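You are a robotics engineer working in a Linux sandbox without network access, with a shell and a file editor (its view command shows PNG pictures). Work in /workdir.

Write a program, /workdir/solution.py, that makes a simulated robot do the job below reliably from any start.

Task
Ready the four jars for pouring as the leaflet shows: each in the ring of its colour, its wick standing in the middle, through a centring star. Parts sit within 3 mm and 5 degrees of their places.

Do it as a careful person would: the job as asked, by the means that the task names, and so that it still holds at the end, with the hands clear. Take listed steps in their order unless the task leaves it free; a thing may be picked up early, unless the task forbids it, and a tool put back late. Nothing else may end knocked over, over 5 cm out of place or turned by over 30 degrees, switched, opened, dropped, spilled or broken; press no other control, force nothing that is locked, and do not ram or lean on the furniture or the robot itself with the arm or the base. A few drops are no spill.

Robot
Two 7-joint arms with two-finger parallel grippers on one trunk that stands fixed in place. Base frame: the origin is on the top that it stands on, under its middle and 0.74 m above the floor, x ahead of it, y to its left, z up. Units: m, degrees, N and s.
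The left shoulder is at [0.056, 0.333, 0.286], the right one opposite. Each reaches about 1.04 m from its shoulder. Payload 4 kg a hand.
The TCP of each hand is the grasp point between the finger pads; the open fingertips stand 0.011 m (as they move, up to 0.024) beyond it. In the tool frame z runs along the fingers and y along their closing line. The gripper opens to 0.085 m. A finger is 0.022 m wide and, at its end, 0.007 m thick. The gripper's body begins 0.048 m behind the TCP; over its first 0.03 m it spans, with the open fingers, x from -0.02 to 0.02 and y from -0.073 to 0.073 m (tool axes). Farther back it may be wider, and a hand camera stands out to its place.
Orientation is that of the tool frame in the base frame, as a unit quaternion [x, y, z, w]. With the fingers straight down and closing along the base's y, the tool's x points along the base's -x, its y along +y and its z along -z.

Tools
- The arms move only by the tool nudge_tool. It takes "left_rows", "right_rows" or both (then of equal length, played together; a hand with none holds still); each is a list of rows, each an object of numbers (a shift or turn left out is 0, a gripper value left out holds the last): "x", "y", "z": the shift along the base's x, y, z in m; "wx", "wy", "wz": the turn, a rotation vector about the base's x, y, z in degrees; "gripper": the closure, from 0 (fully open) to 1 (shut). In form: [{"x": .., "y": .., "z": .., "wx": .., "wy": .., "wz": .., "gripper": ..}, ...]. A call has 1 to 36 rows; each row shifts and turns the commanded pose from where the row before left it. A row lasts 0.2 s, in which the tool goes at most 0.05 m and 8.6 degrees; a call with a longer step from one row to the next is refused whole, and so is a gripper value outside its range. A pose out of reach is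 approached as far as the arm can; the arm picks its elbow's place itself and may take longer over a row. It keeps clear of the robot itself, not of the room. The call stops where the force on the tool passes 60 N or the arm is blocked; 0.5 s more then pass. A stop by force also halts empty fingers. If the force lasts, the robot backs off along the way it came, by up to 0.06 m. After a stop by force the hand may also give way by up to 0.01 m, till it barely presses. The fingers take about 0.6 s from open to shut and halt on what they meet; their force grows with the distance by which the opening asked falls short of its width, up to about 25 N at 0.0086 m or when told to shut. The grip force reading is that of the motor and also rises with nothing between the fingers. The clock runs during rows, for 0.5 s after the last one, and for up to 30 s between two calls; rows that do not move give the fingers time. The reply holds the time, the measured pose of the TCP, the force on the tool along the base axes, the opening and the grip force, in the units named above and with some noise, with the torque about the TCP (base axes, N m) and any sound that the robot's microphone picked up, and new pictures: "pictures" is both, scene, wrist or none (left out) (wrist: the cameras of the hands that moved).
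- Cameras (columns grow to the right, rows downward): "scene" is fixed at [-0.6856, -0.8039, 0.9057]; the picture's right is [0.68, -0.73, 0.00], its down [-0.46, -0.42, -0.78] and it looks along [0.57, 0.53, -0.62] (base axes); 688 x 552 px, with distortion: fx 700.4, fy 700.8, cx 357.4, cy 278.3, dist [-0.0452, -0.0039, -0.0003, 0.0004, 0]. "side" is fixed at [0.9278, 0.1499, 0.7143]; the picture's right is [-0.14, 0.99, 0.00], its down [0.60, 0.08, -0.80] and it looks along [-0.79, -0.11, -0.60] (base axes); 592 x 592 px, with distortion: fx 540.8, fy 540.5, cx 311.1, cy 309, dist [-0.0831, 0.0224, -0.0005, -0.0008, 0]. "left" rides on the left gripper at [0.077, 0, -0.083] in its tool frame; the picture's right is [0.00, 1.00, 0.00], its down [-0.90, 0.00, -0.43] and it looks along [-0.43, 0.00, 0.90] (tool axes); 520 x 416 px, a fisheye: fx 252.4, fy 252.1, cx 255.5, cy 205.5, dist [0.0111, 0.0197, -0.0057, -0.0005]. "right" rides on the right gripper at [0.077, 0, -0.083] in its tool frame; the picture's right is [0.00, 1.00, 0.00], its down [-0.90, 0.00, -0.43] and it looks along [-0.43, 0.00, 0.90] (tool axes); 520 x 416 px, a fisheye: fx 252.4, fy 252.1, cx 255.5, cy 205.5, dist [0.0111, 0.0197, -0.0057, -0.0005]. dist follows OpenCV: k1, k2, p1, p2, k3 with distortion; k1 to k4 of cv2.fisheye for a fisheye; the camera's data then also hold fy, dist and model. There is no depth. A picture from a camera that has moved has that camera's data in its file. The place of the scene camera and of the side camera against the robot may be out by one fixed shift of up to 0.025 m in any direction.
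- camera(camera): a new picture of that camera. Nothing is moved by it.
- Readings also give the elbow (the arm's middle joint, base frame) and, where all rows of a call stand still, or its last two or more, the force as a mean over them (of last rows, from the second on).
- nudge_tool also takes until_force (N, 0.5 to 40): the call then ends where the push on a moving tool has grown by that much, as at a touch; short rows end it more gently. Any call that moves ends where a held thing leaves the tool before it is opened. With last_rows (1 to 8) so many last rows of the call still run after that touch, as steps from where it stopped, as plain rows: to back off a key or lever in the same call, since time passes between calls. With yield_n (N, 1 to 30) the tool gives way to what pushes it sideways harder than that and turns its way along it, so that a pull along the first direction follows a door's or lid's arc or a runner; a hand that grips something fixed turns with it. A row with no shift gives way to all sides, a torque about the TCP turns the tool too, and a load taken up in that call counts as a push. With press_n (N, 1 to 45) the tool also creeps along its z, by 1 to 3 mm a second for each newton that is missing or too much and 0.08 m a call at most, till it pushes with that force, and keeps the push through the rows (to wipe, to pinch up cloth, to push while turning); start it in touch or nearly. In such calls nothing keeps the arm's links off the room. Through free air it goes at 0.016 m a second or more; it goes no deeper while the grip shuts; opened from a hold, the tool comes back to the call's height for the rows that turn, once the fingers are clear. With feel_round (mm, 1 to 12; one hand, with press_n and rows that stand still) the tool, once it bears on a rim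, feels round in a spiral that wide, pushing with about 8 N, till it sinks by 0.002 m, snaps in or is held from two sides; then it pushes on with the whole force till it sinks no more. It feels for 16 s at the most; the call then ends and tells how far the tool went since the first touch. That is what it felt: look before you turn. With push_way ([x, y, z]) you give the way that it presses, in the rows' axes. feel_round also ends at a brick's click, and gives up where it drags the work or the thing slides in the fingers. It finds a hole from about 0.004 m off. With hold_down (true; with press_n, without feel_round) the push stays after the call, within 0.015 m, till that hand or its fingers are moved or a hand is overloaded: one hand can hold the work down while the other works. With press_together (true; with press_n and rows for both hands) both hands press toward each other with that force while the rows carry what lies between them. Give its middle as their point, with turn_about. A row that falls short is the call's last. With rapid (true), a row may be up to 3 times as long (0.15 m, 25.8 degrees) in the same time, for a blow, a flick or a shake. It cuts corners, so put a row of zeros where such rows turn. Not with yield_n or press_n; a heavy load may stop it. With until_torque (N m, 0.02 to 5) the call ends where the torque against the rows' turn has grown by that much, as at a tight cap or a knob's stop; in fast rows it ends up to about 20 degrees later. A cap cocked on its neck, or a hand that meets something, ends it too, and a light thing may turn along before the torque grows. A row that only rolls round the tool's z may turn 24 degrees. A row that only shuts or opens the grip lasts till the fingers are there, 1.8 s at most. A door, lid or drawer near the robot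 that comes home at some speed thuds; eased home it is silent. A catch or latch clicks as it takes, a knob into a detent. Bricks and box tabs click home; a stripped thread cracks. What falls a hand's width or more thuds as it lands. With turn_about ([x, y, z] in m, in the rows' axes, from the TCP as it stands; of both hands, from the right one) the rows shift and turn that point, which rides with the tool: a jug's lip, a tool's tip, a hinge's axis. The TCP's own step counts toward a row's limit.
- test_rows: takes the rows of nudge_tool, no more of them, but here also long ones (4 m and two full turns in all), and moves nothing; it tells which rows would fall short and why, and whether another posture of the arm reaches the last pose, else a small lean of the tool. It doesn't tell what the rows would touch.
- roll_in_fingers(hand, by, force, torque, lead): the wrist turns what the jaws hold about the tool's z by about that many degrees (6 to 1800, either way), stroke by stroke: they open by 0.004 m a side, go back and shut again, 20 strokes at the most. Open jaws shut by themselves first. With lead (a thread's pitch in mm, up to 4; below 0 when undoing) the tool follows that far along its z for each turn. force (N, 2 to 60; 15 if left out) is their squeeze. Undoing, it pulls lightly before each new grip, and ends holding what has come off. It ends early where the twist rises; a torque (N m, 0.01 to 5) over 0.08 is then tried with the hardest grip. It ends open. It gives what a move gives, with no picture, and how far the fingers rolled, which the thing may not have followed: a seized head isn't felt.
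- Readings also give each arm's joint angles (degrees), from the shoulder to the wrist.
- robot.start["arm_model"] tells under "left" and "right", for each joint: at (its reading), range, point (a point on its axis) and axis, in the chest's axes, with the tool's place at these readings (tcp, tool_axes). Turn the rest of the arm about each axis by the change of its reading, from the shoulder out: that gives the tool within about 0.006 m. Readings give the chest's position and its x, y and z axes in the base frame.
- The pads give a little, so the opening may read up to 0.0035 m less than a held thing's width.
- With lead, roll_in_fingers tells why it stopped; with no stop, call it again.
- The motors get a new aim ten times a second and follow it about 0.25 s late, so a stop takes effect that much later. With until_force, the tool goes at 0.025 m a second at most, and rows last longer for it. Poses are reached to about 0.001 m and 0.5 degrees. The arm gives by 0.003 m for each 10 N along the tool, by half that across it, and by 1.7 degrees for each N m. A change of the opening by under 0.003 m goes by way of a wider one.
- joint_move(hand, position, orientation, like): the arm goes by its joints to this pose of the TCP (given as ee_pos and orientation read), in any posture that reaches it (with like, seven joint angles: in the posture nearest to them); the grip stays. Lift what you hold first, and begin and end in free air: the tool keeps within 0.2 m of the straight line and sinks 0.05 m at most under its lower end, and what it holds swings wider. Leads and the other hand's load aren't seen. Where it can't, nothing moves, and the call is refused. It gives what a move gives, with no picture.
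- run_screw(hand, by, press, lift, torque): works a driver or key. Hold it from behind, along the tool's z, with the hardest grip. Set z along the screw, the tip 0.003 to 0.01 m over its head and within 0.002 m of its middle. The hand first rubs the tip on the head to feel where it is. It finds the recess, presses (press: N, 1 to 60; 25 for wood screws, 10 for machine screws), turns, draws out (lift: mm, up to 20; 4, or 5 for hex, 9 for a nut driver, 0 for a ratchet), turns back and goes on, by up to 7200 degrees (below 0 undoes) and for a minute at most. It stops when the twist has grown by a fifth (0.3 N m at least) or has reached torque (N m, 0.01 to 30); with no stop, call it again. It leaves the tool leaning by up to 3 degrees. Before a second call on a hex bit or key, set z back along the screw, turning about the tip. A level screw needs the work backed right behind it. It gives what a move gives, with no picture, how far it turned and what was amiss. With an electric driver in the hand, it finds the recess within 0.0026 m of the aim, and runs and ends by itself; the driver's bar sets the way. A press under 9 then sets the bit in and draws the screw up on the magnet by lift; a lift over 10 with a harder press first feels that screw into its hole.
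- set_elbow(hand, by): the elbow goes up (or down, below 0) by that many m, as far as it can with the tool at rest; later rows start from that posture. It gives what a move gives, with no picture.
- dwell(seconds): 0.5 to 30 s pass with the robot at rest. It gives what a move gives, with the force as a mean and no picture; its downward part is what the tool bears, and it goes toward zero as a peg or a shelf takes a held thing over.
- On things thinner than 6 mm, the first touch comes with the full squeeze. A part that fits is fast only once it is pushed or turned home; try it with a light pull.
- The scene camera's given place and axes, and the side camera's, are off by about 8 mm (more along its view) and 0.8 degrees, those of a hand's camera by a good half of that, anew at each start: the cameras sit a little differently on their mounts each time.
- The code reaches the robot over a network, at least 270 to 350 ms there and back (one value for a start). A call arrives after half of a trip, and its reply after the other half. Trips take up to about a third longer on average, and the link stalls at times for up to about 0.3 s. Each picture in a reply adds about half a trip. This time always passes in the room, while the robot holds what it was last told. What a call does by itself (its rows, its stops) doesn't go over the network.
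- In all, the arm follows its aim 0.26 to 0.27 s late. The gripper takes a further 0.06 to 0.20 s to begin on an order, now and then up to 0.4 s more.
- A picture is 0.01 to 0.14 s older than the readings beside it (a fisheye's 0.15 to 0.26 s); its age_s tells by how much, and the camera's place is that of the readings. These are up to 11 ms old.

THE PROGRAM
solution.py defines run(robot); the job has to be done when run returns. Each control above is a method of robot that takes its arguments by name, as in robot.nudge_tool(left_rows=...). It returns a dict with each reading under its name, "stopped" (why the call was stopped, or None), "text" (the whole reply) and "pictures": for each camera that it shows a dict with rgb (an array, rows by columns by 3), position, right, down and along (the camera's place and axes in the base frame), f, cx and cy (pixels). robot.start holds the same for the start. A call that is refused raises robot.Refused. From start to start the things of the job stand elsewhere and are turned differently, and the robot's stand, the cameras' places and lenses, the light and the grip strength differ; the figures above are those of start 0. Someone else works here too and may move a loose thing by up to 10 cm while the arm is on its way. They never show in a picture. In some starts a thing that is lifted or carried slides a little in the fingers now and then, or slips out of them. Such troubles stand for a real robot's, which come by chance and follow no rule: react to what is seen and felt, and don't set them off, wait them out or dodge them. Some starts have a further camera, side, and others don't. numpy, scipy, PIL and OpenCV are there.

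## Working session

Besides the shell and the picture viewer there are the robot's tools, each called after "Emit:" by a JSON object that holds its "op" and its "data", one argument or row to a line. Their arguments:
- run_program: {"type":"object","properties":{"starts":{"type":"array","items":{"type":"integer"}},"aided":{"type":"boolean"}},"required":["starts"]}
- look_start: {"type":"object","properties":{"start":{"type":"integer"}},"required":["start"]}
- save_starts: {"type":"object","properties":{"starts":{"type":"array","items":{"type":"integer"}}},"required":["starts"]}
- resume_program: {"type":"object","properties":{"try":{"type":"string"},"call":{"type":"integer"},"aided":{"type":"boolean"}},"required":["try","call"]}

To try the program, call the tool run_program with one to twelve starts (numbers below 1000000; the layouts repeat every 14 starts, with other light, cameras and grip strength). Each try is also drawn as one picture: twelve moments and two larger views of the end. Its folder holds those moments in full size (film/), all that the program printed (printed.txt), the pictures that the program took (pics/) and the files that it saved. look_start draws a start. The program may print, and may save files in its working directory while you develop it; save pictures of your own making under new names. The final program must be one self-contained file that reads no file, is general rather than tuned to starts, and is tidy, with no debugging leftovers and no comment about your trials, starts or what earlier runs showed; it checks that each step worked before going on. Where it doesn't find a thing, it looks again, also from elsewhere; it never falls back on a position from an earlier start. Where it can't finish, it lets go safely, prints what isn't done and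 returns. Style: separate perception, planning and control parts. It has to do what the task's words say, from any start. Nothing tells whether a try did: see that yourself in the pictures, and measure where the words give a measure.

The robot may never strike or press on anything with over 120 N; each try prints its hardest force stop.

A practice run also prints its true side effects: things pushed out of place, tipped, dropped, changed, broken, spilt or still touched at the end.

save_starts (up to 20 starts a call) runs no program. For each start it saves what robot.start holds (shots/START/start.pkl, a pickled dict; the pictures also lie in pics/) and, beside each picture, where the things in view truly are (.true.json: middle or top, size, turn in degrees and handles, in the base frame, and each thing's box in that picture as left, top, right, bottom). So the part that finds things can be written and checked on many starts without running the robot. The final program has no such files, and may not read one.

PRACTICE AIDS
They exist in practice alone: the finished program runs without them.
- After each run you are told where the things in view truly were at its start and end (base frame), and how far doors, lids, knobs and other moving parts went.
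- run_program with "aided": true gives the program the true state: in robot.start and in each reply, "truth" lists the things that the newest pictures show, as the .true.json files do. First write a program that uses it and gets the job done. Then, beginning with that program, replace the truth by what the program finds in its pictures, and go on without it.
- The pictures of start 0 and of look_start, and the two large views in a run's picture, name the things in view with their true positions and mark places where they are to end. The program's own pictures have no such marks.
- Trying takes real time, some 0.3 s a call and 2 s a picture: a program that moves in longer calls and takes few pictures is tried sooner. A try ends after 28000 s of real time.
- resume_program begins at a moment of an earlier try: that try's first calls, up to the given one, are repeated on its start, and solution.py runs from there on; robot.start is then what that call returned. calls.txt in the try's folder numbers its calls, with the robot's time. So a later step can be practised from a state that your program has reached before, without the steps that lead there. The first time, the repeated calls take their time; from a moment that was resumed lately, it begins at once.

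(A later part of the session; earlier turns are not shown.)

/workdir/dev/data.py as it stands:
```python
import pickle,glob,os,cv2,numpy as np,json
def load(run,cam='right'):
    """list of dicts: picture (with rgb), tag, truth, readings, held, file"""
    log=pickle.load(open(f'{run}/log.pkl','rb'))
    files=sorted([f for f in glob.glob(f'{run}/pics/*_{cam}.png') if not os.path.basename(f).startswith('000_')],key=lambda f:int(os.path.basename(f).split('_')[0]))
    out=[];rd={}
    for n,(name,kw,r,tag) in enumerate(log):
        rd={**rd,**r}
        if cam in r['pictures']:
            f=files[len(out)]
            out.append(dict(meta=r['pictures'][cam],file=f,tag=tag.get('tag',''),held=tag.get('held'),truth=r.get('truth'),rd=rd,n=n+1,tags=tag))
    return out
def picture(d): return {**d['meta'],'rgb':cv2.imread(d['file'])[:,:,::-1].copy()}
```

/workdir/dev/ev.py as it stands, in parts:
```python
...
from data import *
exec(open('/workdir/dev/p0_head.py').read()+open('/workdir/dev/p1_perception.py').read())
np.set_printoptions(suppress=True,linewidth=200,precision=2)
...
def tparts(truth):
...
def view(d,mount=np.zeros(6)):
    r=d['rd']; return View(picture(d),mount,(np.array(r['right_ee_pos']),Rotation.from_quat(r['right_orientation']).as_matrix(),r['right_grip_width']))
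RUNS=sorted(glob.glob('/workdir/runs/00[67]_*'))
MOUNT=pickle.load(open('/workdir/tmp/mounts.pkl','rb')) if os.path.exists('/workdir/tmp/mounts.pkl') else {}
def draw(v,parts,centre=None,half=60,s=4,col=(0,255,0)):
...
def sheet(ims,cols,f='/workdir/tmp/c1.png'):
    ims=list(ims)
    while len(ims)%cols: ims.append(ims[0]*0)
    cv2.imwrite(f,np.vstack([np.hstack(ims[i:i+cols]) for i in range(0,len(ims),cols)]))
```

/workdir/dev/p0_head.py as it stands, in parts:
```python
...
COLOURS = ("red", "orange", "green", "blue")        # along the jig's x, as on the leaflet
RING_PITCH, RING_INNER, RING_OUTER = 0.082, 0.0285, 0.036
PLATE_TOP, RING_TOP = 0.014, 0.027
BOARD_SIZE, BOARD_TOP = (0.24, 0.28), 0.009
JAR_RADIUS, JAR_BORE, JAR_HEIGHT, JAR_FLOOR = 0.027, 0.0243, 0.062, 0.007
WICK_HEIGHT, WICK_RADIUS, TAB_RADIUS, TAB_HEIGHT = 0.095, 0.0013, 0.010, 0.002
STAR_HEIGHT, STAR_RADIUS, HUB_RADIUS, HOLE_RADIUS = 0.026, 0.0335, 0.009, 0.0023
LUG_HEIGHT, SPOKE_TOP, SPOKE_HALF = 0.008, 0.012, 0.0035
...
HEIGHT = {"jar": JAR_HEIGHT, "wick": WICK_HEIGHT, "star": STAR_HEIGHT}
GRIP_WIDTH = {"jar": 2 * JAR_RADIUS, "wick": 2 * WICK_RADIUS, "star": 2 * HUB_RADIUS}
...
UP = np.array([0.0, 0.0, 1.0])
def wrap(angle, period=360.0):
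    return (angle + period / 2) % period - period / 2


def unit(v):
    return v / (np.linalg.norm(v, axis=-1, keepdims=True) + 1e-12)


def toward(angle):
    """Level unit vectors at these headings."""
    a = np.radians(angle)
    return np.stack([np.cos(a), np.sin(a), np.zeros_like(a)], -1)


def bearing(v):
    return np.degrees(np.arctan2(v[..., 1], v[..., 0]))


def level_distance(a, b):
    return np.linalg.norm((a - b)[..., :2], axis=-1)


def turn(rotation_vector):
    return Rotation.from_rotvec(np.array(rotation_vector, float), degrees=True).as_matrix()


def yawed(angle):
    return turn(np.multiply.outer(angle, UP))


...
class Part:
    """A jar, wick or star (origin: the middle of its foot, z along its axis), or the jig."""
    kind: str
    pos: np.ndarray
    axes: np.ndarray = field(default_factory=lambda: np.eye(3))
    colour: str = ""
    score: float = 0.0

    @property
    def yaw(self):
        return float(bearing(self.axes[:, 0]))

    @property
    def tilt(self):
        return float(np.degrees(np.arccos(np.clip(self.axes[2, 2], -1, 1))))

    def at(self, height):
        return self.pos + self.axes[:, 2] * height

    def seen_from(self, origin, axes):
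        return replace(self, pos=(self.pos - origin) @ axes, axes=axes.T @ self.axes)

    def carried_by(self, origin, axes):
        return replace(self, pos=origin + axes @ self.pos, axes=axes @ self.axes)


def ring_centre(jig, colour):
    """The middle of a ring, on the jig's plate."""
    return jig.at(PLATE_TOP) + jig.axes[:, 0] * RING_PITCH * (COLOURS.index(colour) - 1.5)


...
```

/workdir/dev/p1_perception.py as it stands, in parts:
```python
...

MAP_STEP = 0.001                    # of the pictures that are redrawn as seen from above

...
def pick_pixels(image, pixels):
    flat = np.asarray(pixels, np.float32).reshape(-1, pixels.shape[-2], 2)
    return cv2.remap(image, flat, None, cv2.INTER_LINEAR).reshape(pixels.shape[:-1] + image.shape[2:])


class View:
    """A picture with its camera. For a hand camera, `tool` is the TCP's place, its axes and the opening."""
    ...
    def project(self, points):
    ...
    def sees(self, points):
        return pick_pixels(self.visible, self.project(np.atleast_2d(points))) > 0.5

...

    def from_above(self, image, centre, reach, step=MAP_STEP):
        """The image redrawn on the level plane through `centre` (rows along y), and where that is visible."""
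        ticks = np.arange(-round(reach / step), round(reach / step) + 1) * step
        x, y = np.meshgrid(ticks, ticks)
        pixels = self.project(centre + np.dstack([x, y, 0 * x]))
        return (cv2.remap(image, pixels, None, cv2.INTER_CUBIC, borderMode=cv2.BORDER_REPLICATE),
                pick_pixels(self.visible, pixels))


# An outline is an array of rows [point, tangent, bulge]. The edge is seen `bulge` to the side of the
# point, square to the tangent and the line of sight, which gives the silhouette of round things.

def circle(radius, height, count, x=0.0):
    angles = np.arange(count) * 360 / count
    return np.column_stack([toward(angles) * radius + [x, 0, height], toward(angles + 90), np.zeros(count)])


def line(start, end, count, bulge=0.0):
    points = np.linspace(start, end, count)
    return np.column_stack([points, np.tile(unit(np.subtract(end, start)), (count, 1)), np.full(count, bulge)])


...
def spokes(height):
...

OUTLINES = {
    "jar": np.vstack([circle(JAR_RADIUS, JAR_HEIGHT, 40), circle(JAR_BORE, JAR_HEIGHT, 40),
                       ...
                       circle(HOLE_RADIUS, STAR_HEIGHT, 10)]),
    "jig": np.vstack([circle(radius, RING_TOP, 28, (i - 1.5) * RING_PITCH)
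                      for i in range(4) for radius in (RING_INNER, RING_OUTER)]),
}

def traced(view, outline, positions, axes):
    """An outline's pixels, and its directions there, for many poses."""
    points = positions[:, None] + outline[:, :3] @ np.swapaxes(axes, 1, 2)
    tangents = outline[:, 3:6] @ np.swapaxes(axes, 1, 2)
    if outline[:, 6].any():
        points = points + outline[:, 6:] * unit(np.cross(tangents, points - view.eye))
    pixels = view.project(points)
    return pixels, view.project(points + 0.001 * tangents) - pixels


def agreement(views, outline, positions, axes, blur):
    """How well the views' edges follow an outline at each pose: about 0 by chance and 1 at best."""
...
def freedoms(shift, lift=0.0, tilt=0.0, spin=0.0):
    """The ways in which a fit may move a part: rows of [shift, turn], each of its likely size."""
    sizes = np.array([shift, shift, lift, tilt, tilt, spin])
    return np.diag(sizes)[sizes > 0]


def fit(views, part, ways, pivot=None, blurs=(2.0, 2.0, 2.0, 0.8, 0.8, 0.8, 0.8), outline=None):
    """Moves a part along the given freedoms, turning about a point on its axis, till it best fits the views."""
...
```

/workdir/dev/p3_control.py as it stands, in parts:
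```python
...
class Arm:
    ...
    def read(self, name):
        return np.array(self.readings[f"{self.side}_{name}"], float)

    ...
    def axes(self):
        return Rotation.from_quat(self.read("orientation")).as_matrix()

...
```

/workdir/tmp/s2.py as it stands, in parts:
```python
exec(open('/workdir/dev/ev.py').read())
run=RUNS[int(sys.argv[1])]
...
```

View /workdir/tmp/c1.png

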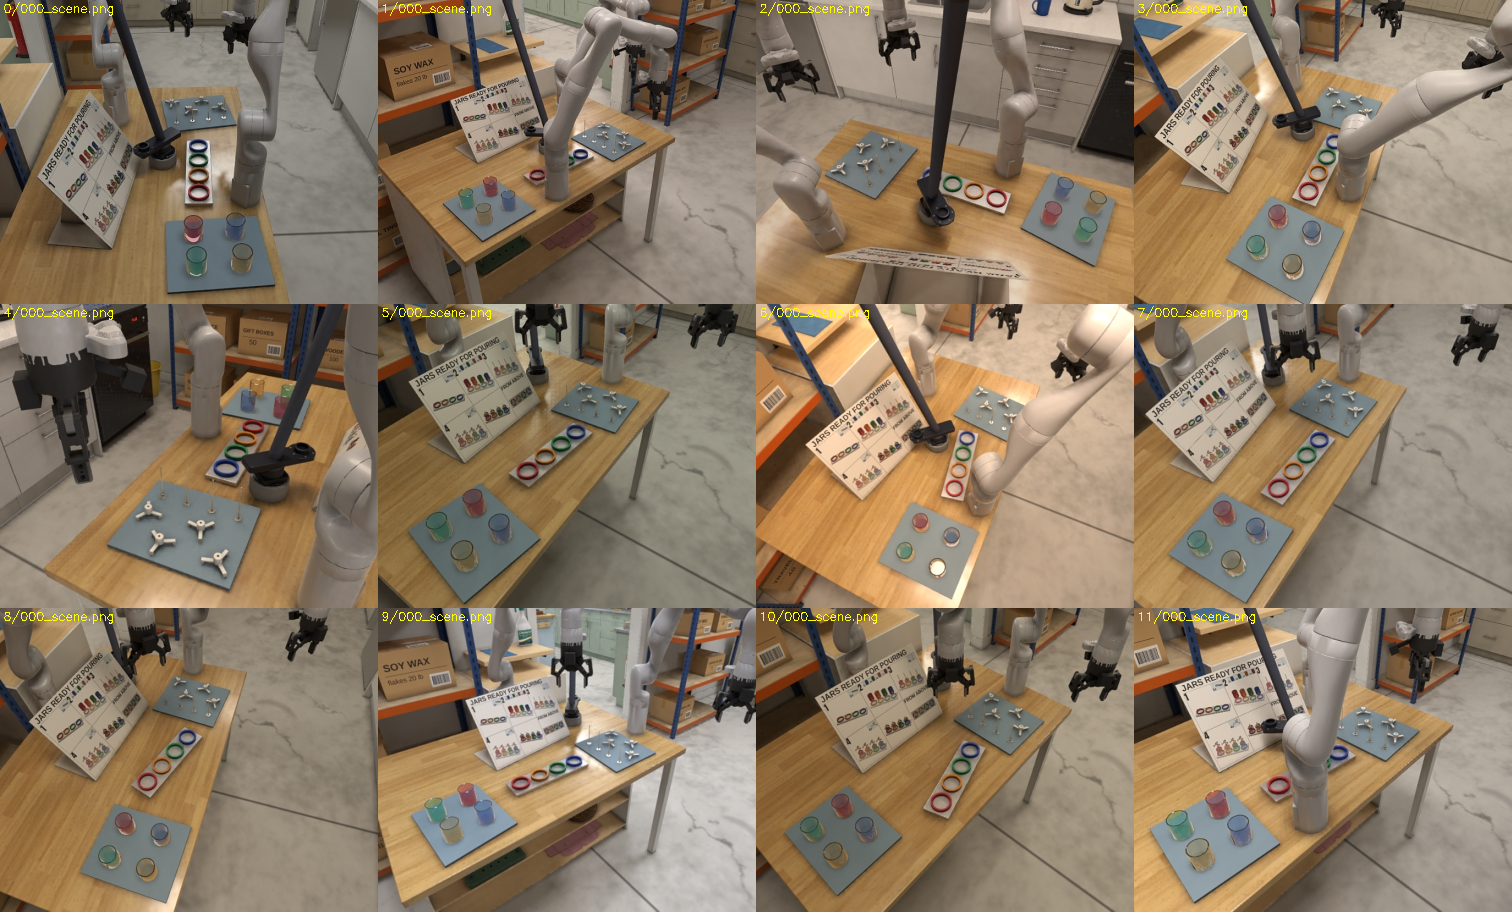

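```bash
cd /workdir && cat > tmp/t2.py <<'E'
exec(open('/workdir/dev/ev.py').read())
# radius/height scans of circular edges
spec={'ring':(np.arange(.024,.041,.00025),np.arange(-.004,.02,.0005)),'jar':(np.arange(.02,.031,.00025),np.arange(.054,.068,.0005)),
      'wick':(np.arange(.001,.014,.00025),np.arange(-.003,.012,.0005)),'star':(np.arange(.001,.012,.00025),np.arange(.008,.03,.0005))}
acc={k:0 for k in spec}; n={k:0 for k in spec}
for run in RUNS[::2]:
    D=load(run)
    for i,d in enumerate(D):
        if not(d['tag'].startswith('hover') or i in(3,4,9,12)): continue
        v=view(d,MOUNT[run]); P=tparts(d['truth'])
        for j in [p for p in P if p.kind=='jig']:
            if i in(3,4,9,12): P+=[Part('ring',ring_centre(j,c)) for c in COLOURS[:3]]
        for p in P:
            if p.kind=='jig' or (p.kind!='ring' and p.pos[2]>.01) or np.linalg.norm(p.pos-v.eye)>(.31 if p.kind=='ring' else .25) or not v.sees(p.pos+circle(.035,.02,8)[:,:3]).all(): continue
            if p.kind!='ring': p=fit([v],p,freedoms(.0005),blurs=(.8,.8,.8))
            R,Z=spec[p.kind]
            acc[p.kind]=acc[p.kind]+np.array([agreement([v],circle(r,0,40),p.pos+Z[:,None]*UP,np.tile(np.eye(3),(len(Z),1,1)),.4) for r in R]).T; n[p.kind]+=1
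        v._fields={}
import matplotlib; matplotlib.use('agg'); import matplotlib.pyplot as plt
f,a=plt.subplots(1,4,figsize=(16,5))
for ax,k in zip(a,spec):
    R,Z=spec[k]; m=ax.pcolormesh(R*1e3,Z*1e3,acc[k]/n[k]); ax.set_title(f'{k} {n[k]}'); plt.colorbar(m)
plt.tight_layout(); plt.savefig('/workdir/tmp/c1.png',dpi=80)
E
python tmp/t2.py
```

```text
Traceback (most recent call last):
  File "/workdir/tmp/t2.py", line 19, in <module>
    import matplotlib; matplotlib.use('agg'); import matplotlib.pyplot as plt
    ^^^^^^^^^^^^^^^^^
ModuleNotFoundError: No module named 'matplotlib'
```

View /workdir/tmp/c1.png

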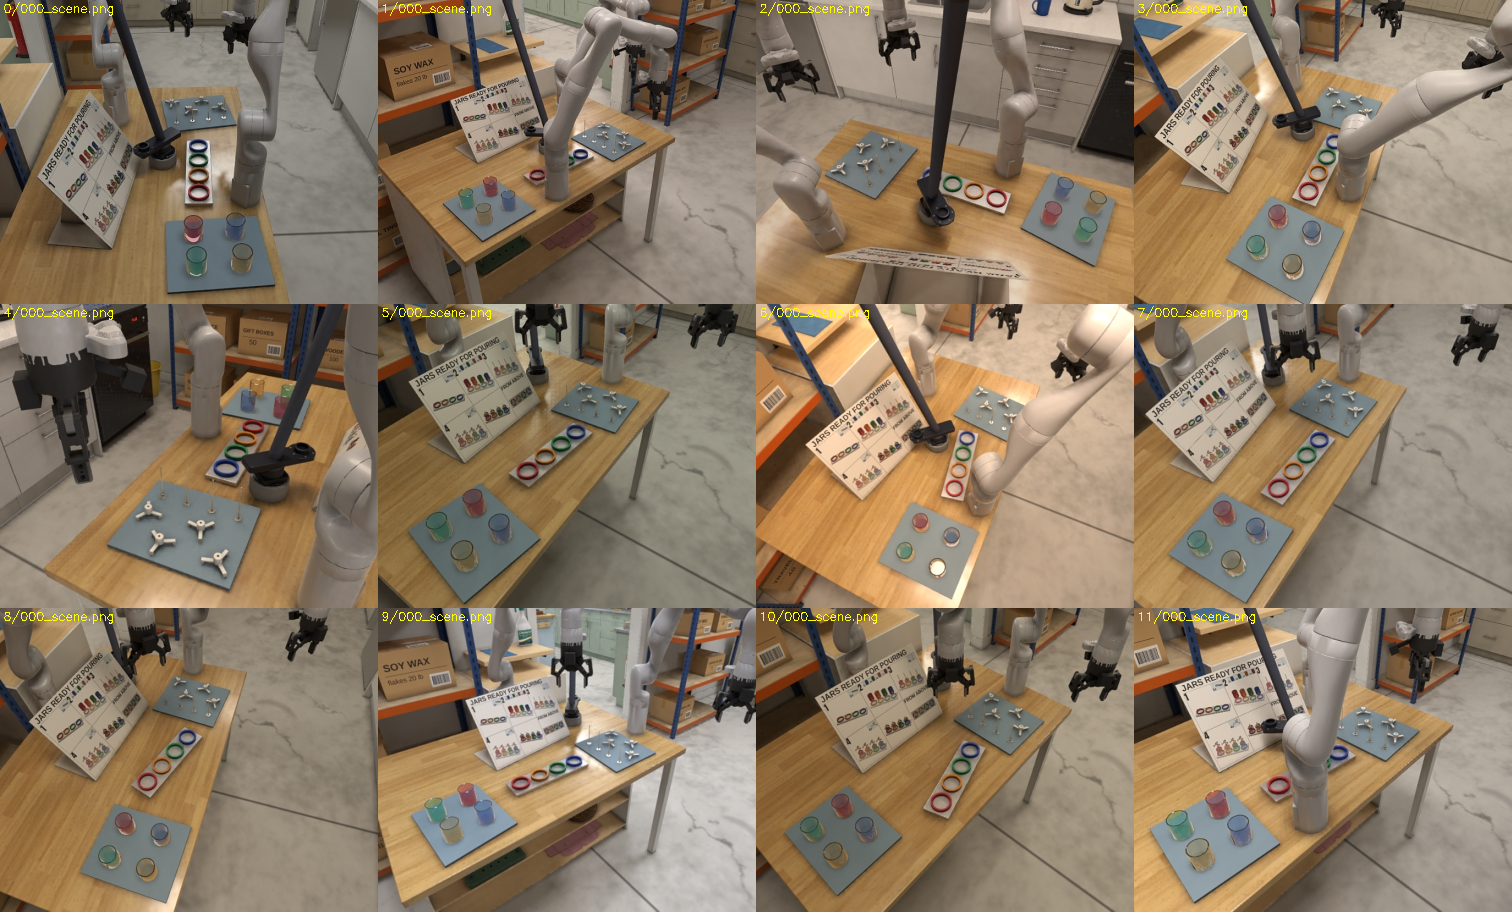

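Emit:
{"op": "save_starts", "data": {
  "starts": [1000,1001,1002,1003,1004,1005,1006,1007,1008,1009,1010,1011,1012,1013,1014,1015,1016,1017,1018,1019]
}}

```text
shots/1000: start.pkl, pics/000_scene.true.json, pics/000_right.true.json, pics/000_left.true.json, pics/000_side.true.json
shots/1001: start.pkl, pics/000_scene.true.json, pics/000_right.true.json, pics/000_left.true.json, pics/000_side.true.json
shots/1002: start.pkl, pics/000_scene.true.json, pics/000_right.true.json, pics/000_left.true.json, pics/000_side.true.json
shots/1003: start.pkl, pics/000_scene.true.json, pics/000_right.true.json, pics/000_left.true.json, pics/000_side.true.json
shots/1004: start.pkl, pics/000_scene.true.json, pics/000_right.true.json, pics/000_left.true.json, pics/000_side.true.json
shots/1005: start.pkl, pics/000_scene.true.json, pics/000_right.true.json, pics/000_left.true.json, pics/000_side.true.json
shots/1006: start.pkl, pics/000_scene.true.json, pics/000_right.true.json, pics/000_left.true.json, pics/000_side.true.json
shots/1007: start.pkl, pics/000_scene.true.json, pics/000_right.true.json, pics/000_left.true.json, pics/000_side.true.json
shots/1008: start.pkl, pics/000_scene.true.json, pics/000_right.true.json, pics/000_left.true.json, pics/000_side.true.json
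shots/1009: start.pkl, pics/000_scene.true.json, pics/000_right.true.json, pics/000_left.true.json, pics/000_side.true.json
shots/1010: start.pkl, pics/000_scene.true.json, pics/000_right.true.json, pics/000_left.true.json, pics/000_side.true.json
shots/1011: start.pkl, pics/000_scene.true.json, pics/000_right.true.json, pics/000_left.true.json, pics/000_side.true.json
shots/1012: start.pkl, pics/000_scene.true.json, pics/000_right.true.json, pics/000_left.true.json, pics/000_side.true.json
shots/1013: start.pkl, pics/000_scene.true.json, pics/000_right.true.json, pics/000_left.true.json, pics/000_side.true.json
shots/1014: start.pkl, pics/000_scene.true.json, pics/000_right.true.json, pics/000_left.true.json, pics/000_side.true.json
shots/1015: start.pkl, pics/000_scene.true.json, pics/000_right.true.json, pics/000_left.true.json, pics/000_side.true.json
shots/1016: start.pkl, pics/000_scene.true.json, pics/000_right.true.json, pics/000_left.true.json, pics/000_side.true.json
shots/1017: start.pkl, pics/000_scene.true.json, pics/000_right.true.json, pics/000_left.true.json, pics/000_side.true.json
shots/1018: start.pkl, pics/000_scene.true.json, pics/000_right.true.json, pics/000_left.true.json, pics/000_side.true.json
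shots/1019: start.pkl, pics/000_scene.true.json, pics/000_right.true.json, pics/000_left.true.json, pics/000_side.true.json
```

```bash
cd /workdir && python - <<'E'
s=open('tmp/t2.py').read()
s=s[:s.index('import matplotlib')]+'''
from scipy.ndimage import maximum_filter
for k in spec:
    R,Z=spec[k]; A=acc[k]/n[k]; pk=np.argwhere((A==maximum_filter(A,5))&(A>.2))
    print(k,n[k],[(round(R[j]*1e3,2).item(),round(Z[i]*1e3,1).item(),round(float(A[i,j]),2)) for i,j in sorted(pk,key=lambda p:-A[p[0],p[1]])[:8]])
'''
open('tmp/t2.py','w').write(s)
E
python tmp/t2.py; python - <<'E'
import json
for i in (1000,1014,6,20 ):
  try:
    t=json.load(open(f'/workdir/shots/{i}/pics/000_scene.true.json'))
    t=t if isinstance(t,list) else t[list(t)[-1]]
    print(i,[(x['name'],x['centre'],x['yaw']) for x in t if 'jig' in x['name'] or 'jar' in x['name'] or 'board' in x['name'] or 'tray' in x['name']], set(x['name'] for x in t))
  except Exception as e: print(e)
E
```

```text
ring 47 [(34.25, 11.5, 0.34), (28.0, 10.5, 0.33), (27.5, 2.5, 0.31), (33.75, 0.5, 0.25), (31.75, -4.0, 0.24)]
jar 41 [(24.25, 62.0, 0.56), (26.75, 62.0, 0.53)]
wick 55 [(9.75, 1.0, 0.65), (2.0, 1.5, 0.33)]
star 61 [(2.0, 26.5, 0.65), (9.0, 25.5, 0.59)]
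1000 [('pouring jig', [0.058, -0.133, 0.014], 56.0), ('class jar', [-0.175, -0.324, 0.04], 44.0), ('class jar', [-0.17, -0.487, 0.04], 44.0), ('class jar', [-0.254, -0.401, 0.04], 44.0), ('class jar', [-0.091, -0.41, 0.04], 44.0), ('wick board', [0.303, 0.082, 0.005], 37.0)] {'tabbed wick', 'pouring jig', 'centring star', 'wick board', 'class jar'}
1014 [('pouring jig', [0.058, -0.133, 0.014], 56.0), ('class jar', [-0.175, -0.324, 0.04], 44.0), ('class jar', [-0.17, -0.487, 0.04], 44.0), ('class jar', [-0.254, -0.401, 0.04], 44.0), ('class jar', [-0.091, -0.41, 0.04], 44.0), ('wick board', [0.303, 0.082, 0.005], 37.0)] {'tabbed wick', 'pouring jig', 'centring star', 'wick board', 'class jar'}
6 [('pouring jig', [0.058, -0.133, 0.014], 56.0), ('class jar', [-0.175, -0.324, 0.04], 44.0), ('class jar', [-0.17, -0.487, 0.04], 44.0), ('class jar', [-0.254, -0.401, 0.04], 44.0), ('class jar', [-0.091, -0.41, 0.04], 44.0), ('wick board', [0.303, 0.082, 0.005], 37.0)] {'tabbed wick', 'pouring jig', 'centring star', 'wick board', 'class jar'}
[Errno 2] No such file or directory: '/workdir/shots/20/pics/000_scene.true.json'
```

```bash
cd /workdir && cat > tmp/s3.py <<'E'
exec(open('/workdir/dev/ev.py').read())
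ims=[]
for run in (RUNS[3],RUNS[1]):
    D=load(run)
    d=D[9]; v=view(d,MOUNT[run]); j=[p for p in tparts(d['truth']) if p.kind=='jig'][0]
    ims.append(draw(v,[],ring_centre(j,'green'),60,4))
    for t in ('hover star','done star'):
        d=[d for d in D if d['tag']==t][0]; v=view(d,MOUNT[run])
        p=min([p for p in tparts(d['truth']) if p.kind=='star'],key=lambda p:np.linalg.norm(p.pos-v.tool[0]))
        ims.append(draw(v,[p],p.at(.012),60,4))
sheet(ims,3)
E
python tmp/s3.py
```

```text
(no output)
```

View /workdir/tmp/c1.png

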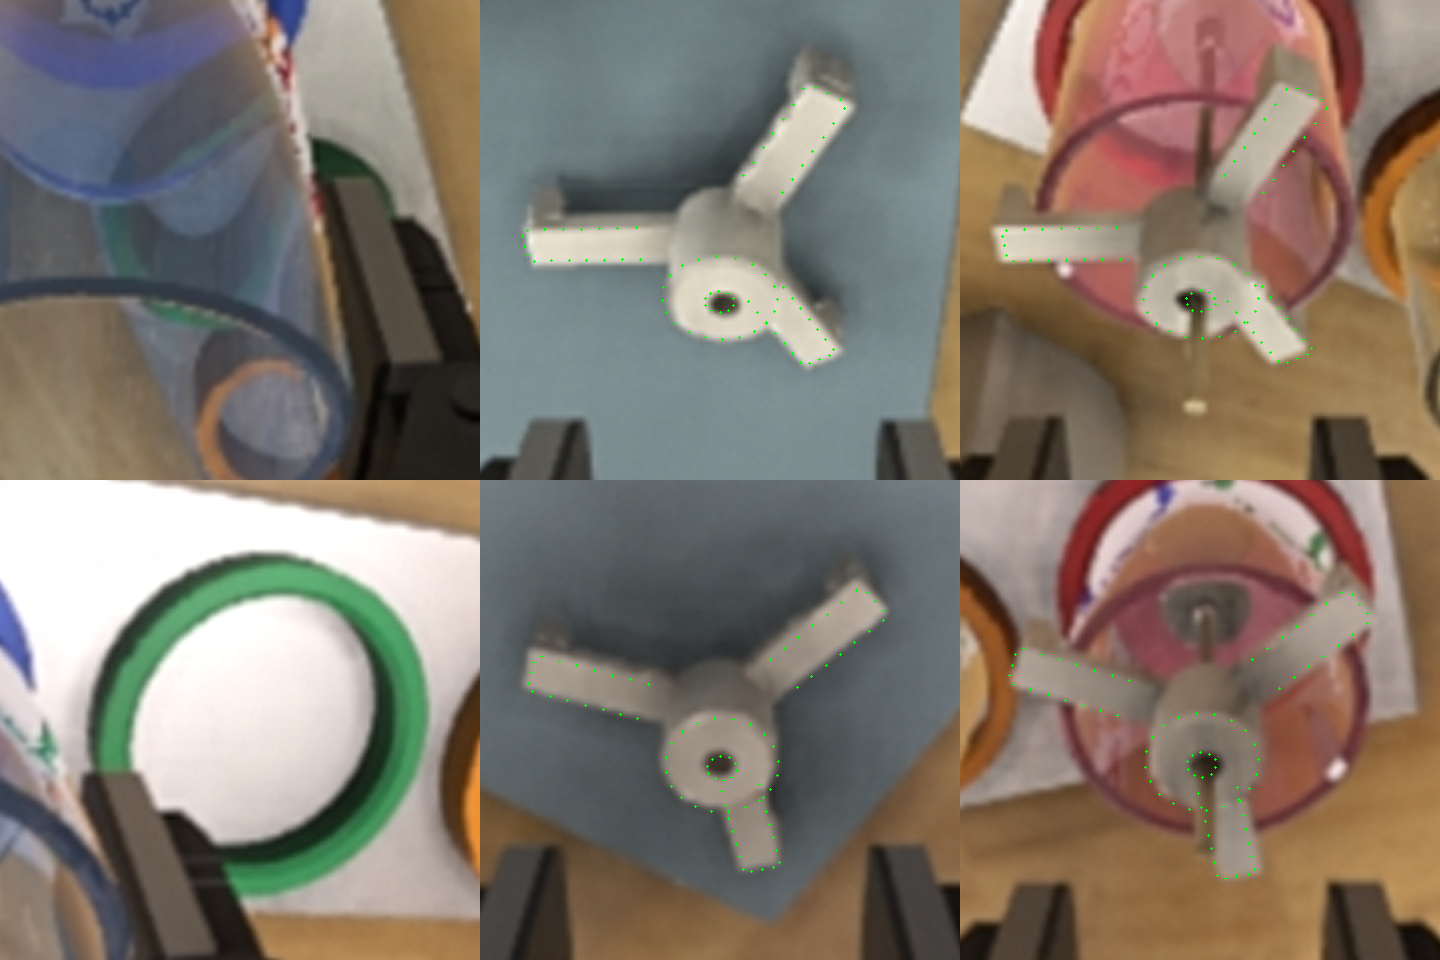

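```bash
cd /workdir && python - <<'E'
s=open('dev/p0_head.py').read()
s=s.replace("0.082, 0.0285, 0.036","0.082, 0.028, 0.034").replace("PLATE_TOP, RING_TOP = 0.014, 0.027","PLATE_TOP, RING_LIP, RING_TOP = 0.014, 0.0245, 0.026")
s=s.replace("BOARD_SIZE, BOARD_TOP = (0.24, 0.28), 0.009","BOARD_RADIUS, BOARD_TOP = 0.185, 0.009              # the boards that the parts wait on, to their corners")
s=s.replace("0.009, 0.0023","0.009, 0.0021")
open('dev/p0_head.py','w').write(s)
s=open('dev/p1_perception.py').read()
s=s.replace("MAP_STEP = 0.001                    # of the pictures that are redrawn as seen from above",
'''PLAN_STEP, PLAN_REACH = 0.005, 1.2  # of the pictures that are redrawn as seen from above
RING_HUES = {"red": 25, "orange": 62, "green": 190, "blue": 250}
BOARD_HUE = 220
SURE = {"jar": 0.4, "wick": 0.4, "star": 0.4, "jig": 0.4}''')
s=s.replace('''    def from_above(self, image, centre, reach, step=MAP_STEP):
        """The image redrawn on the level plane through `centre` (rows along y), and where that is visible."""
        ticks = np.arange(-round(reach / step), round(reach / step) + 1) * step
        x, y = np.meshgrid(ticks, ticks)
        pixels = self.project(centre + np.dstack([x, y, 0 * x]))
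        return (cv2.remap(image, pixels, None, cv2.INTER_CUBIC, borderMode=cv2.BORDER_REPLICATE),
                pick_pixels(self.visible, pixels))
''','''    def tints(self, points):
        """The colours at points as level vectors (direction: hue, length: strength), without the camera's cast."""
        pixels = self.project(points)
        lit = self.shades[(self.visible > 0) & (self.shades[..., 0] > np.log(110))][::7, 1:]
        cast = np.zeros(2)
        for width in (0.3, 0.2, 0.15):
            cast = np.median(np.vstack([cast, lit[np.linalg.norm(lit - cast, axis=1) < width]]), axis=0)
        tints = (pick_pixels(self.shades, pixels)[..., 1:] - cast) * pick_pixels(self.visible, pixels)[..., None]
        return tints @ np.eye(2, 3)


def lattice(centre, reach, step):
    ticks = np.arange(-round(reach / step), round(reach / step) + 1) * step
    x, y = np.meshgrid(ticks, ticks)
    return centre + np.dstack([x, y, 0 * x])


def likeness(tints, hue, least, most=9.0):
    """From 0 to 1: whether tints have this hue, with a strength in the range."""
    strength = np.linalg.norm(tints, axis=-1)
    near = np.clip(2 - np.abs(wrap(bearing(tints) - hue)) / 20, 0, 1)
    return np.float32(near * np.clip(2 * strength / least - 1, 0, 1) * np.clip(4 - 3 * strength / most, 0, 1))


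def mean_round(plan, inner, outer):
    radius = np.linalg.norm(lattice(0, outer, PLAN_STEP), axis=-1)
    kernel = np.float32((radius >= inner) & (radius <= outer))
    return cv2.filter2D(plan, -1, kernel / kernel.sum(), borderType=cv2.BORDER_CONSTANT)


def spot_boards(views):
    """The rough middles of the blue-grey boards, the most distinct first."""
    points = lattice(UP * BOARD_TOP, PLAN_REACH, PLAN_STEP)
    plans = [likeness(view.tints(points), BOARD_HUE, 0.12, 0.45) for view in views]
    score = np.max([mean_round(plan, 0, 0.15) - 2 * mean_round(plan, BOARD_RADIUS, 0.22) for plan in plans], axis=0)
    boards = []
    while score.max() > 0.1:
        boards.append(Part("board", points[np.unravel_index(score.argmax(), score.shape)], score=score.max()))
        score[level_distance(points, boards[-1].pos) < 0.24] = 0
    return boards


def spot_jig(view):
    """The jig's rough pose, from the row of its coloured rings."""
    points = lattice(UP * RING_LIP, PLAN_REACH, PLAN_STEP)
    tints = view.tints(points)
    plans = [likeness(tints, RING_HUES[colour], 0.35) for colour in COLOURS]
    rings = [np.clip(mean_round(plan, RING_INNER - 0.001, RING_OUTER + 0.001) - 1.5 * mean_round(plan, 0, 0.012), 0, 0.6)
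             for plan in plans]
    best = Part("jig", np.zeros(3))
    for yaw in range(0, 360, 3):
        shifts = np.outer(1.5 - np.arange(4), toward(yaw)[1::-1] * RING_PITCH / PLAN_STEP).round().astype(int)
        score = sum(np.roll(ring, shift, (0, 1)) for ring, shift in zip(rings, shifts)) / 2.4
        if score.max() > best.score:
            place = points[np.unravel_index(score.argmax(), score.shape)] * [1, 1, 0]
            best = Part("jig", place, yawed(yaw), score=float(score.max()))
    return best
''')
s=s.replace('''# An outline is an array of rows [point, tangent, bulge]. The edge is seen `bulge` to the side of the
# point, square to the tangent and the line of sight, which gives the silhouette of round things.

def circle(radius, height, count, x=0.0):
    angles = np.arange(count) * 360 / count
    return np.column_stack([toward(angles) * radius + [x, 0, height], toward(angles + 90), np.zeros(count)])
''','''# An outline is an array of rows [point, tangent, bulge, wall]. The edge is seen `bulge` to the side of the
# point, square to the tangent and the line of sight, which gives the silhouette of round things. Where the
# wall under the edge (on the tangent's right) faces the camera, the outline drops to that wall's foot.

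def circle(radius, height, count, x=0.0, wall=0.0, sense=1):
    angles = np.arange(count) * 360 / count
    return np.column_stack([toward(angles) * radius + [x, 0, height], toward(angles + 90 * sense),
                            np.tile([0, wall], (count, 1))])
''')
s=s.replace("np.tile(unit(np.subtract(end, start)), (count, 1)), np.full(count, bulge)])","np.tile([*unit(np.subtract(end, start)), bulge, 0], (count, 1))])")
s=s.replace('''    "jig": np.vstack([circle(radius, RING_TOP, 28, (i - 1.5) * RING_PITCH)
                      for i in range(4) for radius in (RING_INNER, RING_OUTER)]),''','''    "ring": ring(0.0),
    "jig": np.vstack([ring((i - 1.5) * RING_PITCH) for i in range(4)]),''')
s=s.replace('''OUTLINES = {''','''def ring(x):
    return np.vstack([circle(RING_OUTER, RING_TOP, 32, x, RING_TOP - PLATE_TOP),
                      circle(RING_INNER, RING_LIP, 32, x, RING_LIP - PLATE_TOP, sense=-1)])


OUTLINES = {''')
s=s.replace('''        points = points + outline[:, 6:] * unit(np.cross(tangents, points - view.eye))
''','''        points = points + outline[:, 6:7] * unit(np.cross(tangents, points - view.eye))
    if outline[:, 7].any():
        up = axes[:, None, :, 2]
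        points = points - up * outline[:, 7:] * ((np.cross(tangents, up) * (view.eye - points)).sum(-1, keepdims=True) > 0)
''')
open('dev/p1_perception.py','w').write(s)
E
cat > tmp/t3.py <<'E'
exec(open('/workdir/dev/ev.py').read())
for f in sorted(glob.glob('/workdir/shots/*/start.pkl'),key=lambda f:int(f.split('/')[-2])):
    s=pickle.load(open(f,'rb')); T=json.load(open(f.replace('start.pkl','pics/000_scene.true.json')))
    T=T if isinstance(T,list) else T[list(T)[-1]]
    T2=json.load(open(f.replace('start.pkl','pics/000_side.true.json'))); T+=T2 if isinstance(T2,list) else T2[list(T2)[-1]]
    P=tparts(T); jig=[p for p in P if p.kind=='jig'][0]
    B=[np.array([t['centre'] for t in T if t['name']=='wick board'][0]),np.mean([p.pos for p in P if p.kind=='jar'][:4],0)]
    V={c:View(p) for c,p in s['pictures'].items()}; t=time.time()
    o=f.split('/')[-2]+' B'
    for vs in ([V['scene']],V.values()):
        o+=' ['+' '.join(f'{b.score:.2f}/{min(level_distance(b.pos,x) for x in B)*100:.0f}' for b in spot_boards(vs)[:3])+']'
    for c in V:
        j=spot_jig(V[c]); o+=f' {c[:2]} {j.score:.2f}/{level_distance(j.pos,jig.pos)*100:.0f}/{wrap(j.yaw-jig.yaw):.0f}'
    print(o)
print(time.time()-t)
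E
python tmp/t3.py
```

```text
0 B [0.72/3 0.68/3] [0.79/1 0.68/3 0.12/24] sc 1.00/2/-1 ri 0.35/85/179 le 0.44/113/32 si 1.00/2/-1
1 B [0.74/2 0.67/3] [0.75/1 0.69/1 0.15/58] sc 0.68/3/-1 ri 0.35/88/179 le 0.48/113/14 si 1.00/1/-1
2 B [0.74/1 0.70/2] [0.78/0 0.70/2 0.19/66] sc 0.84/1/1 ri 0.35/83/-179 le 0.52/126/-164 si 0.66/1/1
3 B [0.71/1 0.56/3] [0.75/2 0.71/1 0.14/23] sc 0.98/1/0 ri 0.27/41/132 le 0.36/115/18 si 1.00/3/0
4 B [0.77/2 0.50/2 0.11/93] [0.79/2 0.50/2 0.15/49] sc 1.00/2/-2 ri 0.29/43/172 le 0.45/116/13 si 1.00/4/-2
5 B [0.75/5 0.70/3] [0.75/5 0.70/3 0.25/159] sc 1.00/5/-1 ri 1.00/1/-1 le 1.00/0/-1 si 1.00/3/-1
6 B [0.73/0 0.73/2 0.13/135] [0.73/0 0.73/2 0.13/135] sc 1.00/1/-2 ri 0.33/93/166 le 0.38/109/22 si 1.00/1/-2
7 B [0.75/2 0.70/1] [0.75/3 0.70/1 0.22/132] sc 1.00/2/-1 ri 1.00/1/-1 le 0.50/57/143 si 1.00/3/-1
8 B [0.78/4 0.73/1] [0.78/4 0.73/1 0.11/35] sc 1.00/3/0 ri 1.00/0/0 le 0.65/0/-3 si 1.00/1/-3
9 B [0.74/2 0.67/1 0.12/152] [0.75/2 0.69/1 0.26/149] sc 1.00/1/-2 ri 1.00/1/-2 le 0.41/64/-176 si 1.00/2/-2
10 B [0.74/1 0.67/1] [0.75/2 0.67/1 0.29/132] sc 1.00/1/-1 ri 1.00/0/-1 le 1.00/0/-4 si 1.00/1/-4
11 B [0.73/1 0.70/2] [0.73/2 0.70/2 0.14/66] sc 0.58/2/0 ri 0.35/79/-177 le 0.49/119/21 si 1.00/3/0
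12 B [0.76/1 0.70/1 0.13/138] [0.76/1 0.70/1 0.18/161] sc 1.00/1/-2 ri 1.00/0/-2 le 1.00/1/-2 si 1.00/3/-2
13 B [0.77/3 0.72/2] [0.77/1 0.72/2 0.15/69] sc 0.86/2/-1 ri 0.30/84/-178 le 0.49/124/17 si 0.71/1/2
1000 B [0.74/3 0.72/1] [0.77/1 0.72/1 0.15/149] sc 1.00/2/-2 ri 0.32/39/151 le 0.34/97/166 si 0.63/1/-2
1001 B [0.69/2 0.67/2 0.23/126] [0.72/1 0.72/2 0.23/126] sc 1.00/2/-1 ri 0.91/1/-1 le 1.00/1/-1 si 0.98/1/-1
1002 B [0.75/0 0.69/2 0.23/157] [0.76/3 0.69/2 0.27/153] sc 1.00/1/-3 ri 1.00/0/0 le 0.92/2/0 si 1.00/3/-3
1003 B [0.74/0 0.68/1] [0.74/0 0.69/2 0.19/159] sc 1.00/0/-2 ri 1.00/1/-2 le 1.00/2/-2 si 1.00/3/-2
1004 B [0.75/8 0.69/4 0.10/148] [0.75/8 0.69/4 0.27/159] sc 1.00/6/-1 ri 1.00/1/-1 le 1.00/1/-4 si 1.00/2/-4
1005 B [0.70/3 0.69/2] [0.75/2 0.69/2 0.15/126] sc 1.00/2/0 ri 0.35/85/147 le 0.51/117/18 si 0.66/1/0
1006 B [0.72/2 0.68/1 0.35/160] [0.74/2 0.68/1 0.35/160] sc 1.00/0/-2 ri 1.00/0/-2 le 1.00/1/-2 si 1.00/3/-2
1007 B [0.76/4 0.72/3] [0.78/2 0.72/3 0.20/136] sc 0.88/4/-1 ri 0.34/94/179 le 0.40/114/35 si 0.75/3/2
1008 B [0.75/0 0.72/2] [0.79/1 0.72/2 0.24/140] sc 0.87/1/2 ri 0.33/88/179 le 0.44/119/11 si 0.61/1/2
1009 B [0.73/2 0.66/2 0.11/83] [0.73/2 0.66/0 0.15/58] sc 0.69/1/-1 ri 0.31/88/-178 le 0.50/114/14 si 1.00/0/-1
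1010 B [0.75/2 0.68/2] [0.75/2 0.71/1 0.16/36] sc 0.66/2/-2 ri 0.34/84/-179 le 0.45/123/16 si 1.00/1/-2
1011 B [0.72/2 0.33/3] [0.72/0 0.72/2 0.11/56] sc 1.00/2/0 ri 0.27/41/117 le 0.39/112/36 si 1.00/1/0
1012 B [0.68/0 0.55/2] [0.68/3 0.59/4 0.16/111] sc 1.00/1/-2 ri 0.34/97/175 le 0.36/108/-8 si 1.00/3/1
1013 B [0.75/1 0.71/1 0.16/132] [0.75/1 0.71/1 0.16/132] sc 1.00/1/-1 ri 1.00/0/-1 le 1.00/0/-1 si 1.00/2/-1
1014 B [0.75/1 0.72/0 0.15/126] [0.75/1 0.72/0 0.15/126] sc 1.00/0/-2 ri 0.35/89/166 le 0.36/105/-17 si 0.84/2/-2
1015 B [0.73/2 0.69/2 0.23/160] [0.76/1 0.69/2 0.23/160] sc 1.00/1/-1 ri 1.00/1/-1 le 0.91/1/-1 si 1.00/0/-1
1016 B [0.70/4 0.68/3] [0.77/3 0.70/2 0.16/69] sc 1.00/3/-3 ri 0.85/1/0 le 1.00/0/-3 si 1.00/3/0
1017 B [0.76/5 0.69/2] [0.76/5 0.69/2 0.25/168] sc 1.00/4/1 ri 0.95/1/-2 le 0.98/1/1 si 1.00/3/-2
1018 B [0.74/2 0.69/1] [0.76/4 0.70/1 0.23/156] sc 1.00/1/-4 ri 1.00/1/-1 le 1.00/0/-4 si 1.00/3/-1
1019 B [0.72/2 0.72/0] [0.73/4 0.72/0 0.16/117] sc 1.00/1/0 ri 0.33/95/-177 le 0.38/108/39 si 0.59/4/0
0.7395730018615723
```

```bash
cd /workdir && cat >> dev/p1_perception.py <<'E'
def resting(kind, tilt=0.0, roll=0.0):
    """A part on the plane z = 0, leaning along x by `tilt`, with the middle of its outline over the origin."""
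    axes = turn([0, tilt, 0]) @ yawed(roll)
    lowest = (HULLS[kind] @ axes[2]).min()
    return Part(kind, -axes[:, 2] * [1, 1, 0] * OUTLINES[kind][:, 2].mean() - UP * lowest, axes)


def search(view, model, centre, reach, count):
    """The likeliest places and headings, in one view, of a part that rests like the model near `centre`."""
    places = lattice(centre, reach, 0.003).reshape(-1, 3)
    places = places[level_distance(places, centre) <= reach]
    places = places[view.sees(places)]
    if not len(places):
        return []
    yaws = np.arange(0.0, 360, 6) if model.tilt % 180 > 1 else np.arange(0.0, 120 if model.kind == "star" else 1, 12)
    scores = np.array([agreement([view], OUTLINES[model.kind][::3], places + spin @ model.pos, (spin @ model.axes)[None], 2.0)
                       for spin in yawed(yaws)])
    found = []
    for _ in range(count):
        i, j = np.unravel_index(scores.argmax(), scores.shape)
        scores[:, level_distance(places, places[j]) < 0.012] = -1
        found.append(fit([view], model.carried_by(places[j], yawed(yaws[i])), freedoms(0.002, spin=4 * (len(yaws) > 1))))
    return distinct(found)


def distinct(parts):
    """The parts, best first, without those that would overlap a better one."""
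    kept = []
    for part in sorted(parts, key=lambda p: -p.score):
        if all(level_distance(part.middle, other.middle) > (GRIP_WIDTH[part.kind] + GRIP_WIDTH[other.kind]) / 3 + 0.016
               for other in kept):
            kept.append(part)
    return kept


E
python - <<'E'
s=open('/workdir/dev/p1_perception.py').read()
s=s.replace('''

def traced(''','''HULLS = {
    "jar": np.vstack([circle(JAR_RADIUS, height, 24) for height in (0, JAR_HEIGHT)])[:, :3],
    "wick": np.vstack([circle(TAB_RADIUS, 0, 24), circle(WICK_RADIUS, WICK_HEIGHT, 8)])[:, :3],
    "star": np.vstack([spokes(0), spokes(SPOKE_TOP), circle(HUB_RADIUS, STAR_HEIGHT, 24)])[:, :3],
}


def traced(''')
open('/workdir/dev/p1_perception.py','w').write(s)
s=open('/workdir/dev/p0_head.py').read()
s=s.replace('''    def at(self, height):''','''    @property
    def middle(self):
        return self.at(HEIGHT[self.kind] / 2)

    def at(self, height):''')
open('/workdir/dev/p0_head.py','w').write(s)
E
cat > tmp/t4.py <<'E'
exec(open('/workdir/dev/ev.py').read())
from multiprocessing import Pool
def one(run):
    D=load(run); o=run[-7:]; t=time.time()
    S={k:([],[]) for k in HEIGHT}
    for i in (0,1,2,5,6):
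        v=view(D[i]); P=tparts(D[i]['truth']); ks=('star','wick') if i<3 else ('jar',)
        c=np.mean([p.pos for p in P if p.kind in ks],0)
        for k in HEIGHT:
            F=search(v,resting(k),c,.21,8)
            good=[f for f in F if any(p.kind==k and level_distance(p.pos,f.pos)<.016 for p in P)]
            S[k][0].extend([f.score for f in good]+[0]*(4*(k in ks)-len(good))); S[k][1].extend(f.score for f in F if f not in good)
    return o+' '.join(f' {k} {np.sort(a)[:3]} {np.sort(b)[-2:]}' for k,(a,b) in S.items())+f' {time.time()-t:.0f}s'
cv2.setNumThreads(1)
with Pool(2) as p: print('\n'.join(p.map(one,RUNS)))
E
export OMP_NUM_THREADS=1 OPENBLAS_NUM_THREADS=1; python tmp/t4.py
```

```text
_start0 jar [0.69 0.73 0.79] [0.58 0.63]  wick [0.68 0.71 0.71] [0.54 0.56]  star [0.64 0.65 0.67] [0.28 0.31] 4s
_start7 jar [0.64 0.71 0.76] [0.51 0.53]  wick [0.58 0.61 0.66] [0.43 0.46]  star [0.59 0.62 0.63] [0.25 0.31] 4s
start15 jar [0.77 0.8  0.82] [0.48 0.48]  wick [0.61 0.62 0.64] [0.47 0.52]  star [0.54 0.55 0.57] [0.28 0.32] 4s
start16 jar [0.62 0.65 0.7 ] [0.49 0.55]  wick [0.58 0.6  0.63] [0.49 0.5 ]  star [0.58 0.6  0.61] [0.29 0.3 ] 4s
start17 jar [0.76 0.86 0.87] [0.51 0.6 ]  wick [0.65 0.68 0.71] [0.46 0.52]  star [0.61 0.63 0.63] [0.28 0.31] 4s
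start18 jar [0.78 0.81 0.82] [0.53 0.55]  wick [0.61 0.63 0.67] [0.51 0.52]  star [0.63 0.63 0.64] [0.31 0.34] 4s
start19 jar [0.52 0.58 0.59] [0.51 0.57]  wick [0.51 0.53 0.56] [0.5  0.51]  star [0.53 0.53 0.55] [0.31 0.36] 4s
start22 jar [0.83 0.87 0.87] [0.46 0.52]  wick [0.71 0.72 0.73] [0.5  0.51]  star [0.61 0.64 0.66] [0.27 0.31] 4s
start23 jar [0.62 0.63 0.71] [0.55 0.55]  wick [0.6  0.63 0.68] [0.48 0.52]  star [0.58 0.63 0.64] [0.27 0.3 ] 4s
start24 jar [0.71 0.81 0.82] [0.49 0.61]  wick [0.66 0.7  0.71] [0.48 0.51]  star [0.63 0.66 0.68] [0.29 0.3 ] 4s
start25 jar [0.75 0.81 0.85] [0.54 0.55]  wick [0.61 0.62 0.67] [0.47 0.51]  star [0.6  0.61 0.61] [0.28 0.29] 4s
start26 jar [0.84 0.88 0.88] [0.54 0.54]  wick [0.64 0.66 0.75] [0.5  0.55]  star [0.61 0.65 0.66] [0.29 0.3 ] 4s
start27 jar [0.61 0.69 0.73] [0.52 0.56]  wick [0.63 0.67 0.69] [0.49 0.5 ]  star [0.61 0.64 0.65] [0.28 0.29] 4s
_start6 jar [0.8  0.82 0.86] [0.61 0.61]  wick [0.64 0.68 0.7 ] [0.51 0.52]  star [0.67 0.7  0.7 ] [0.3 0.3] 4s
```

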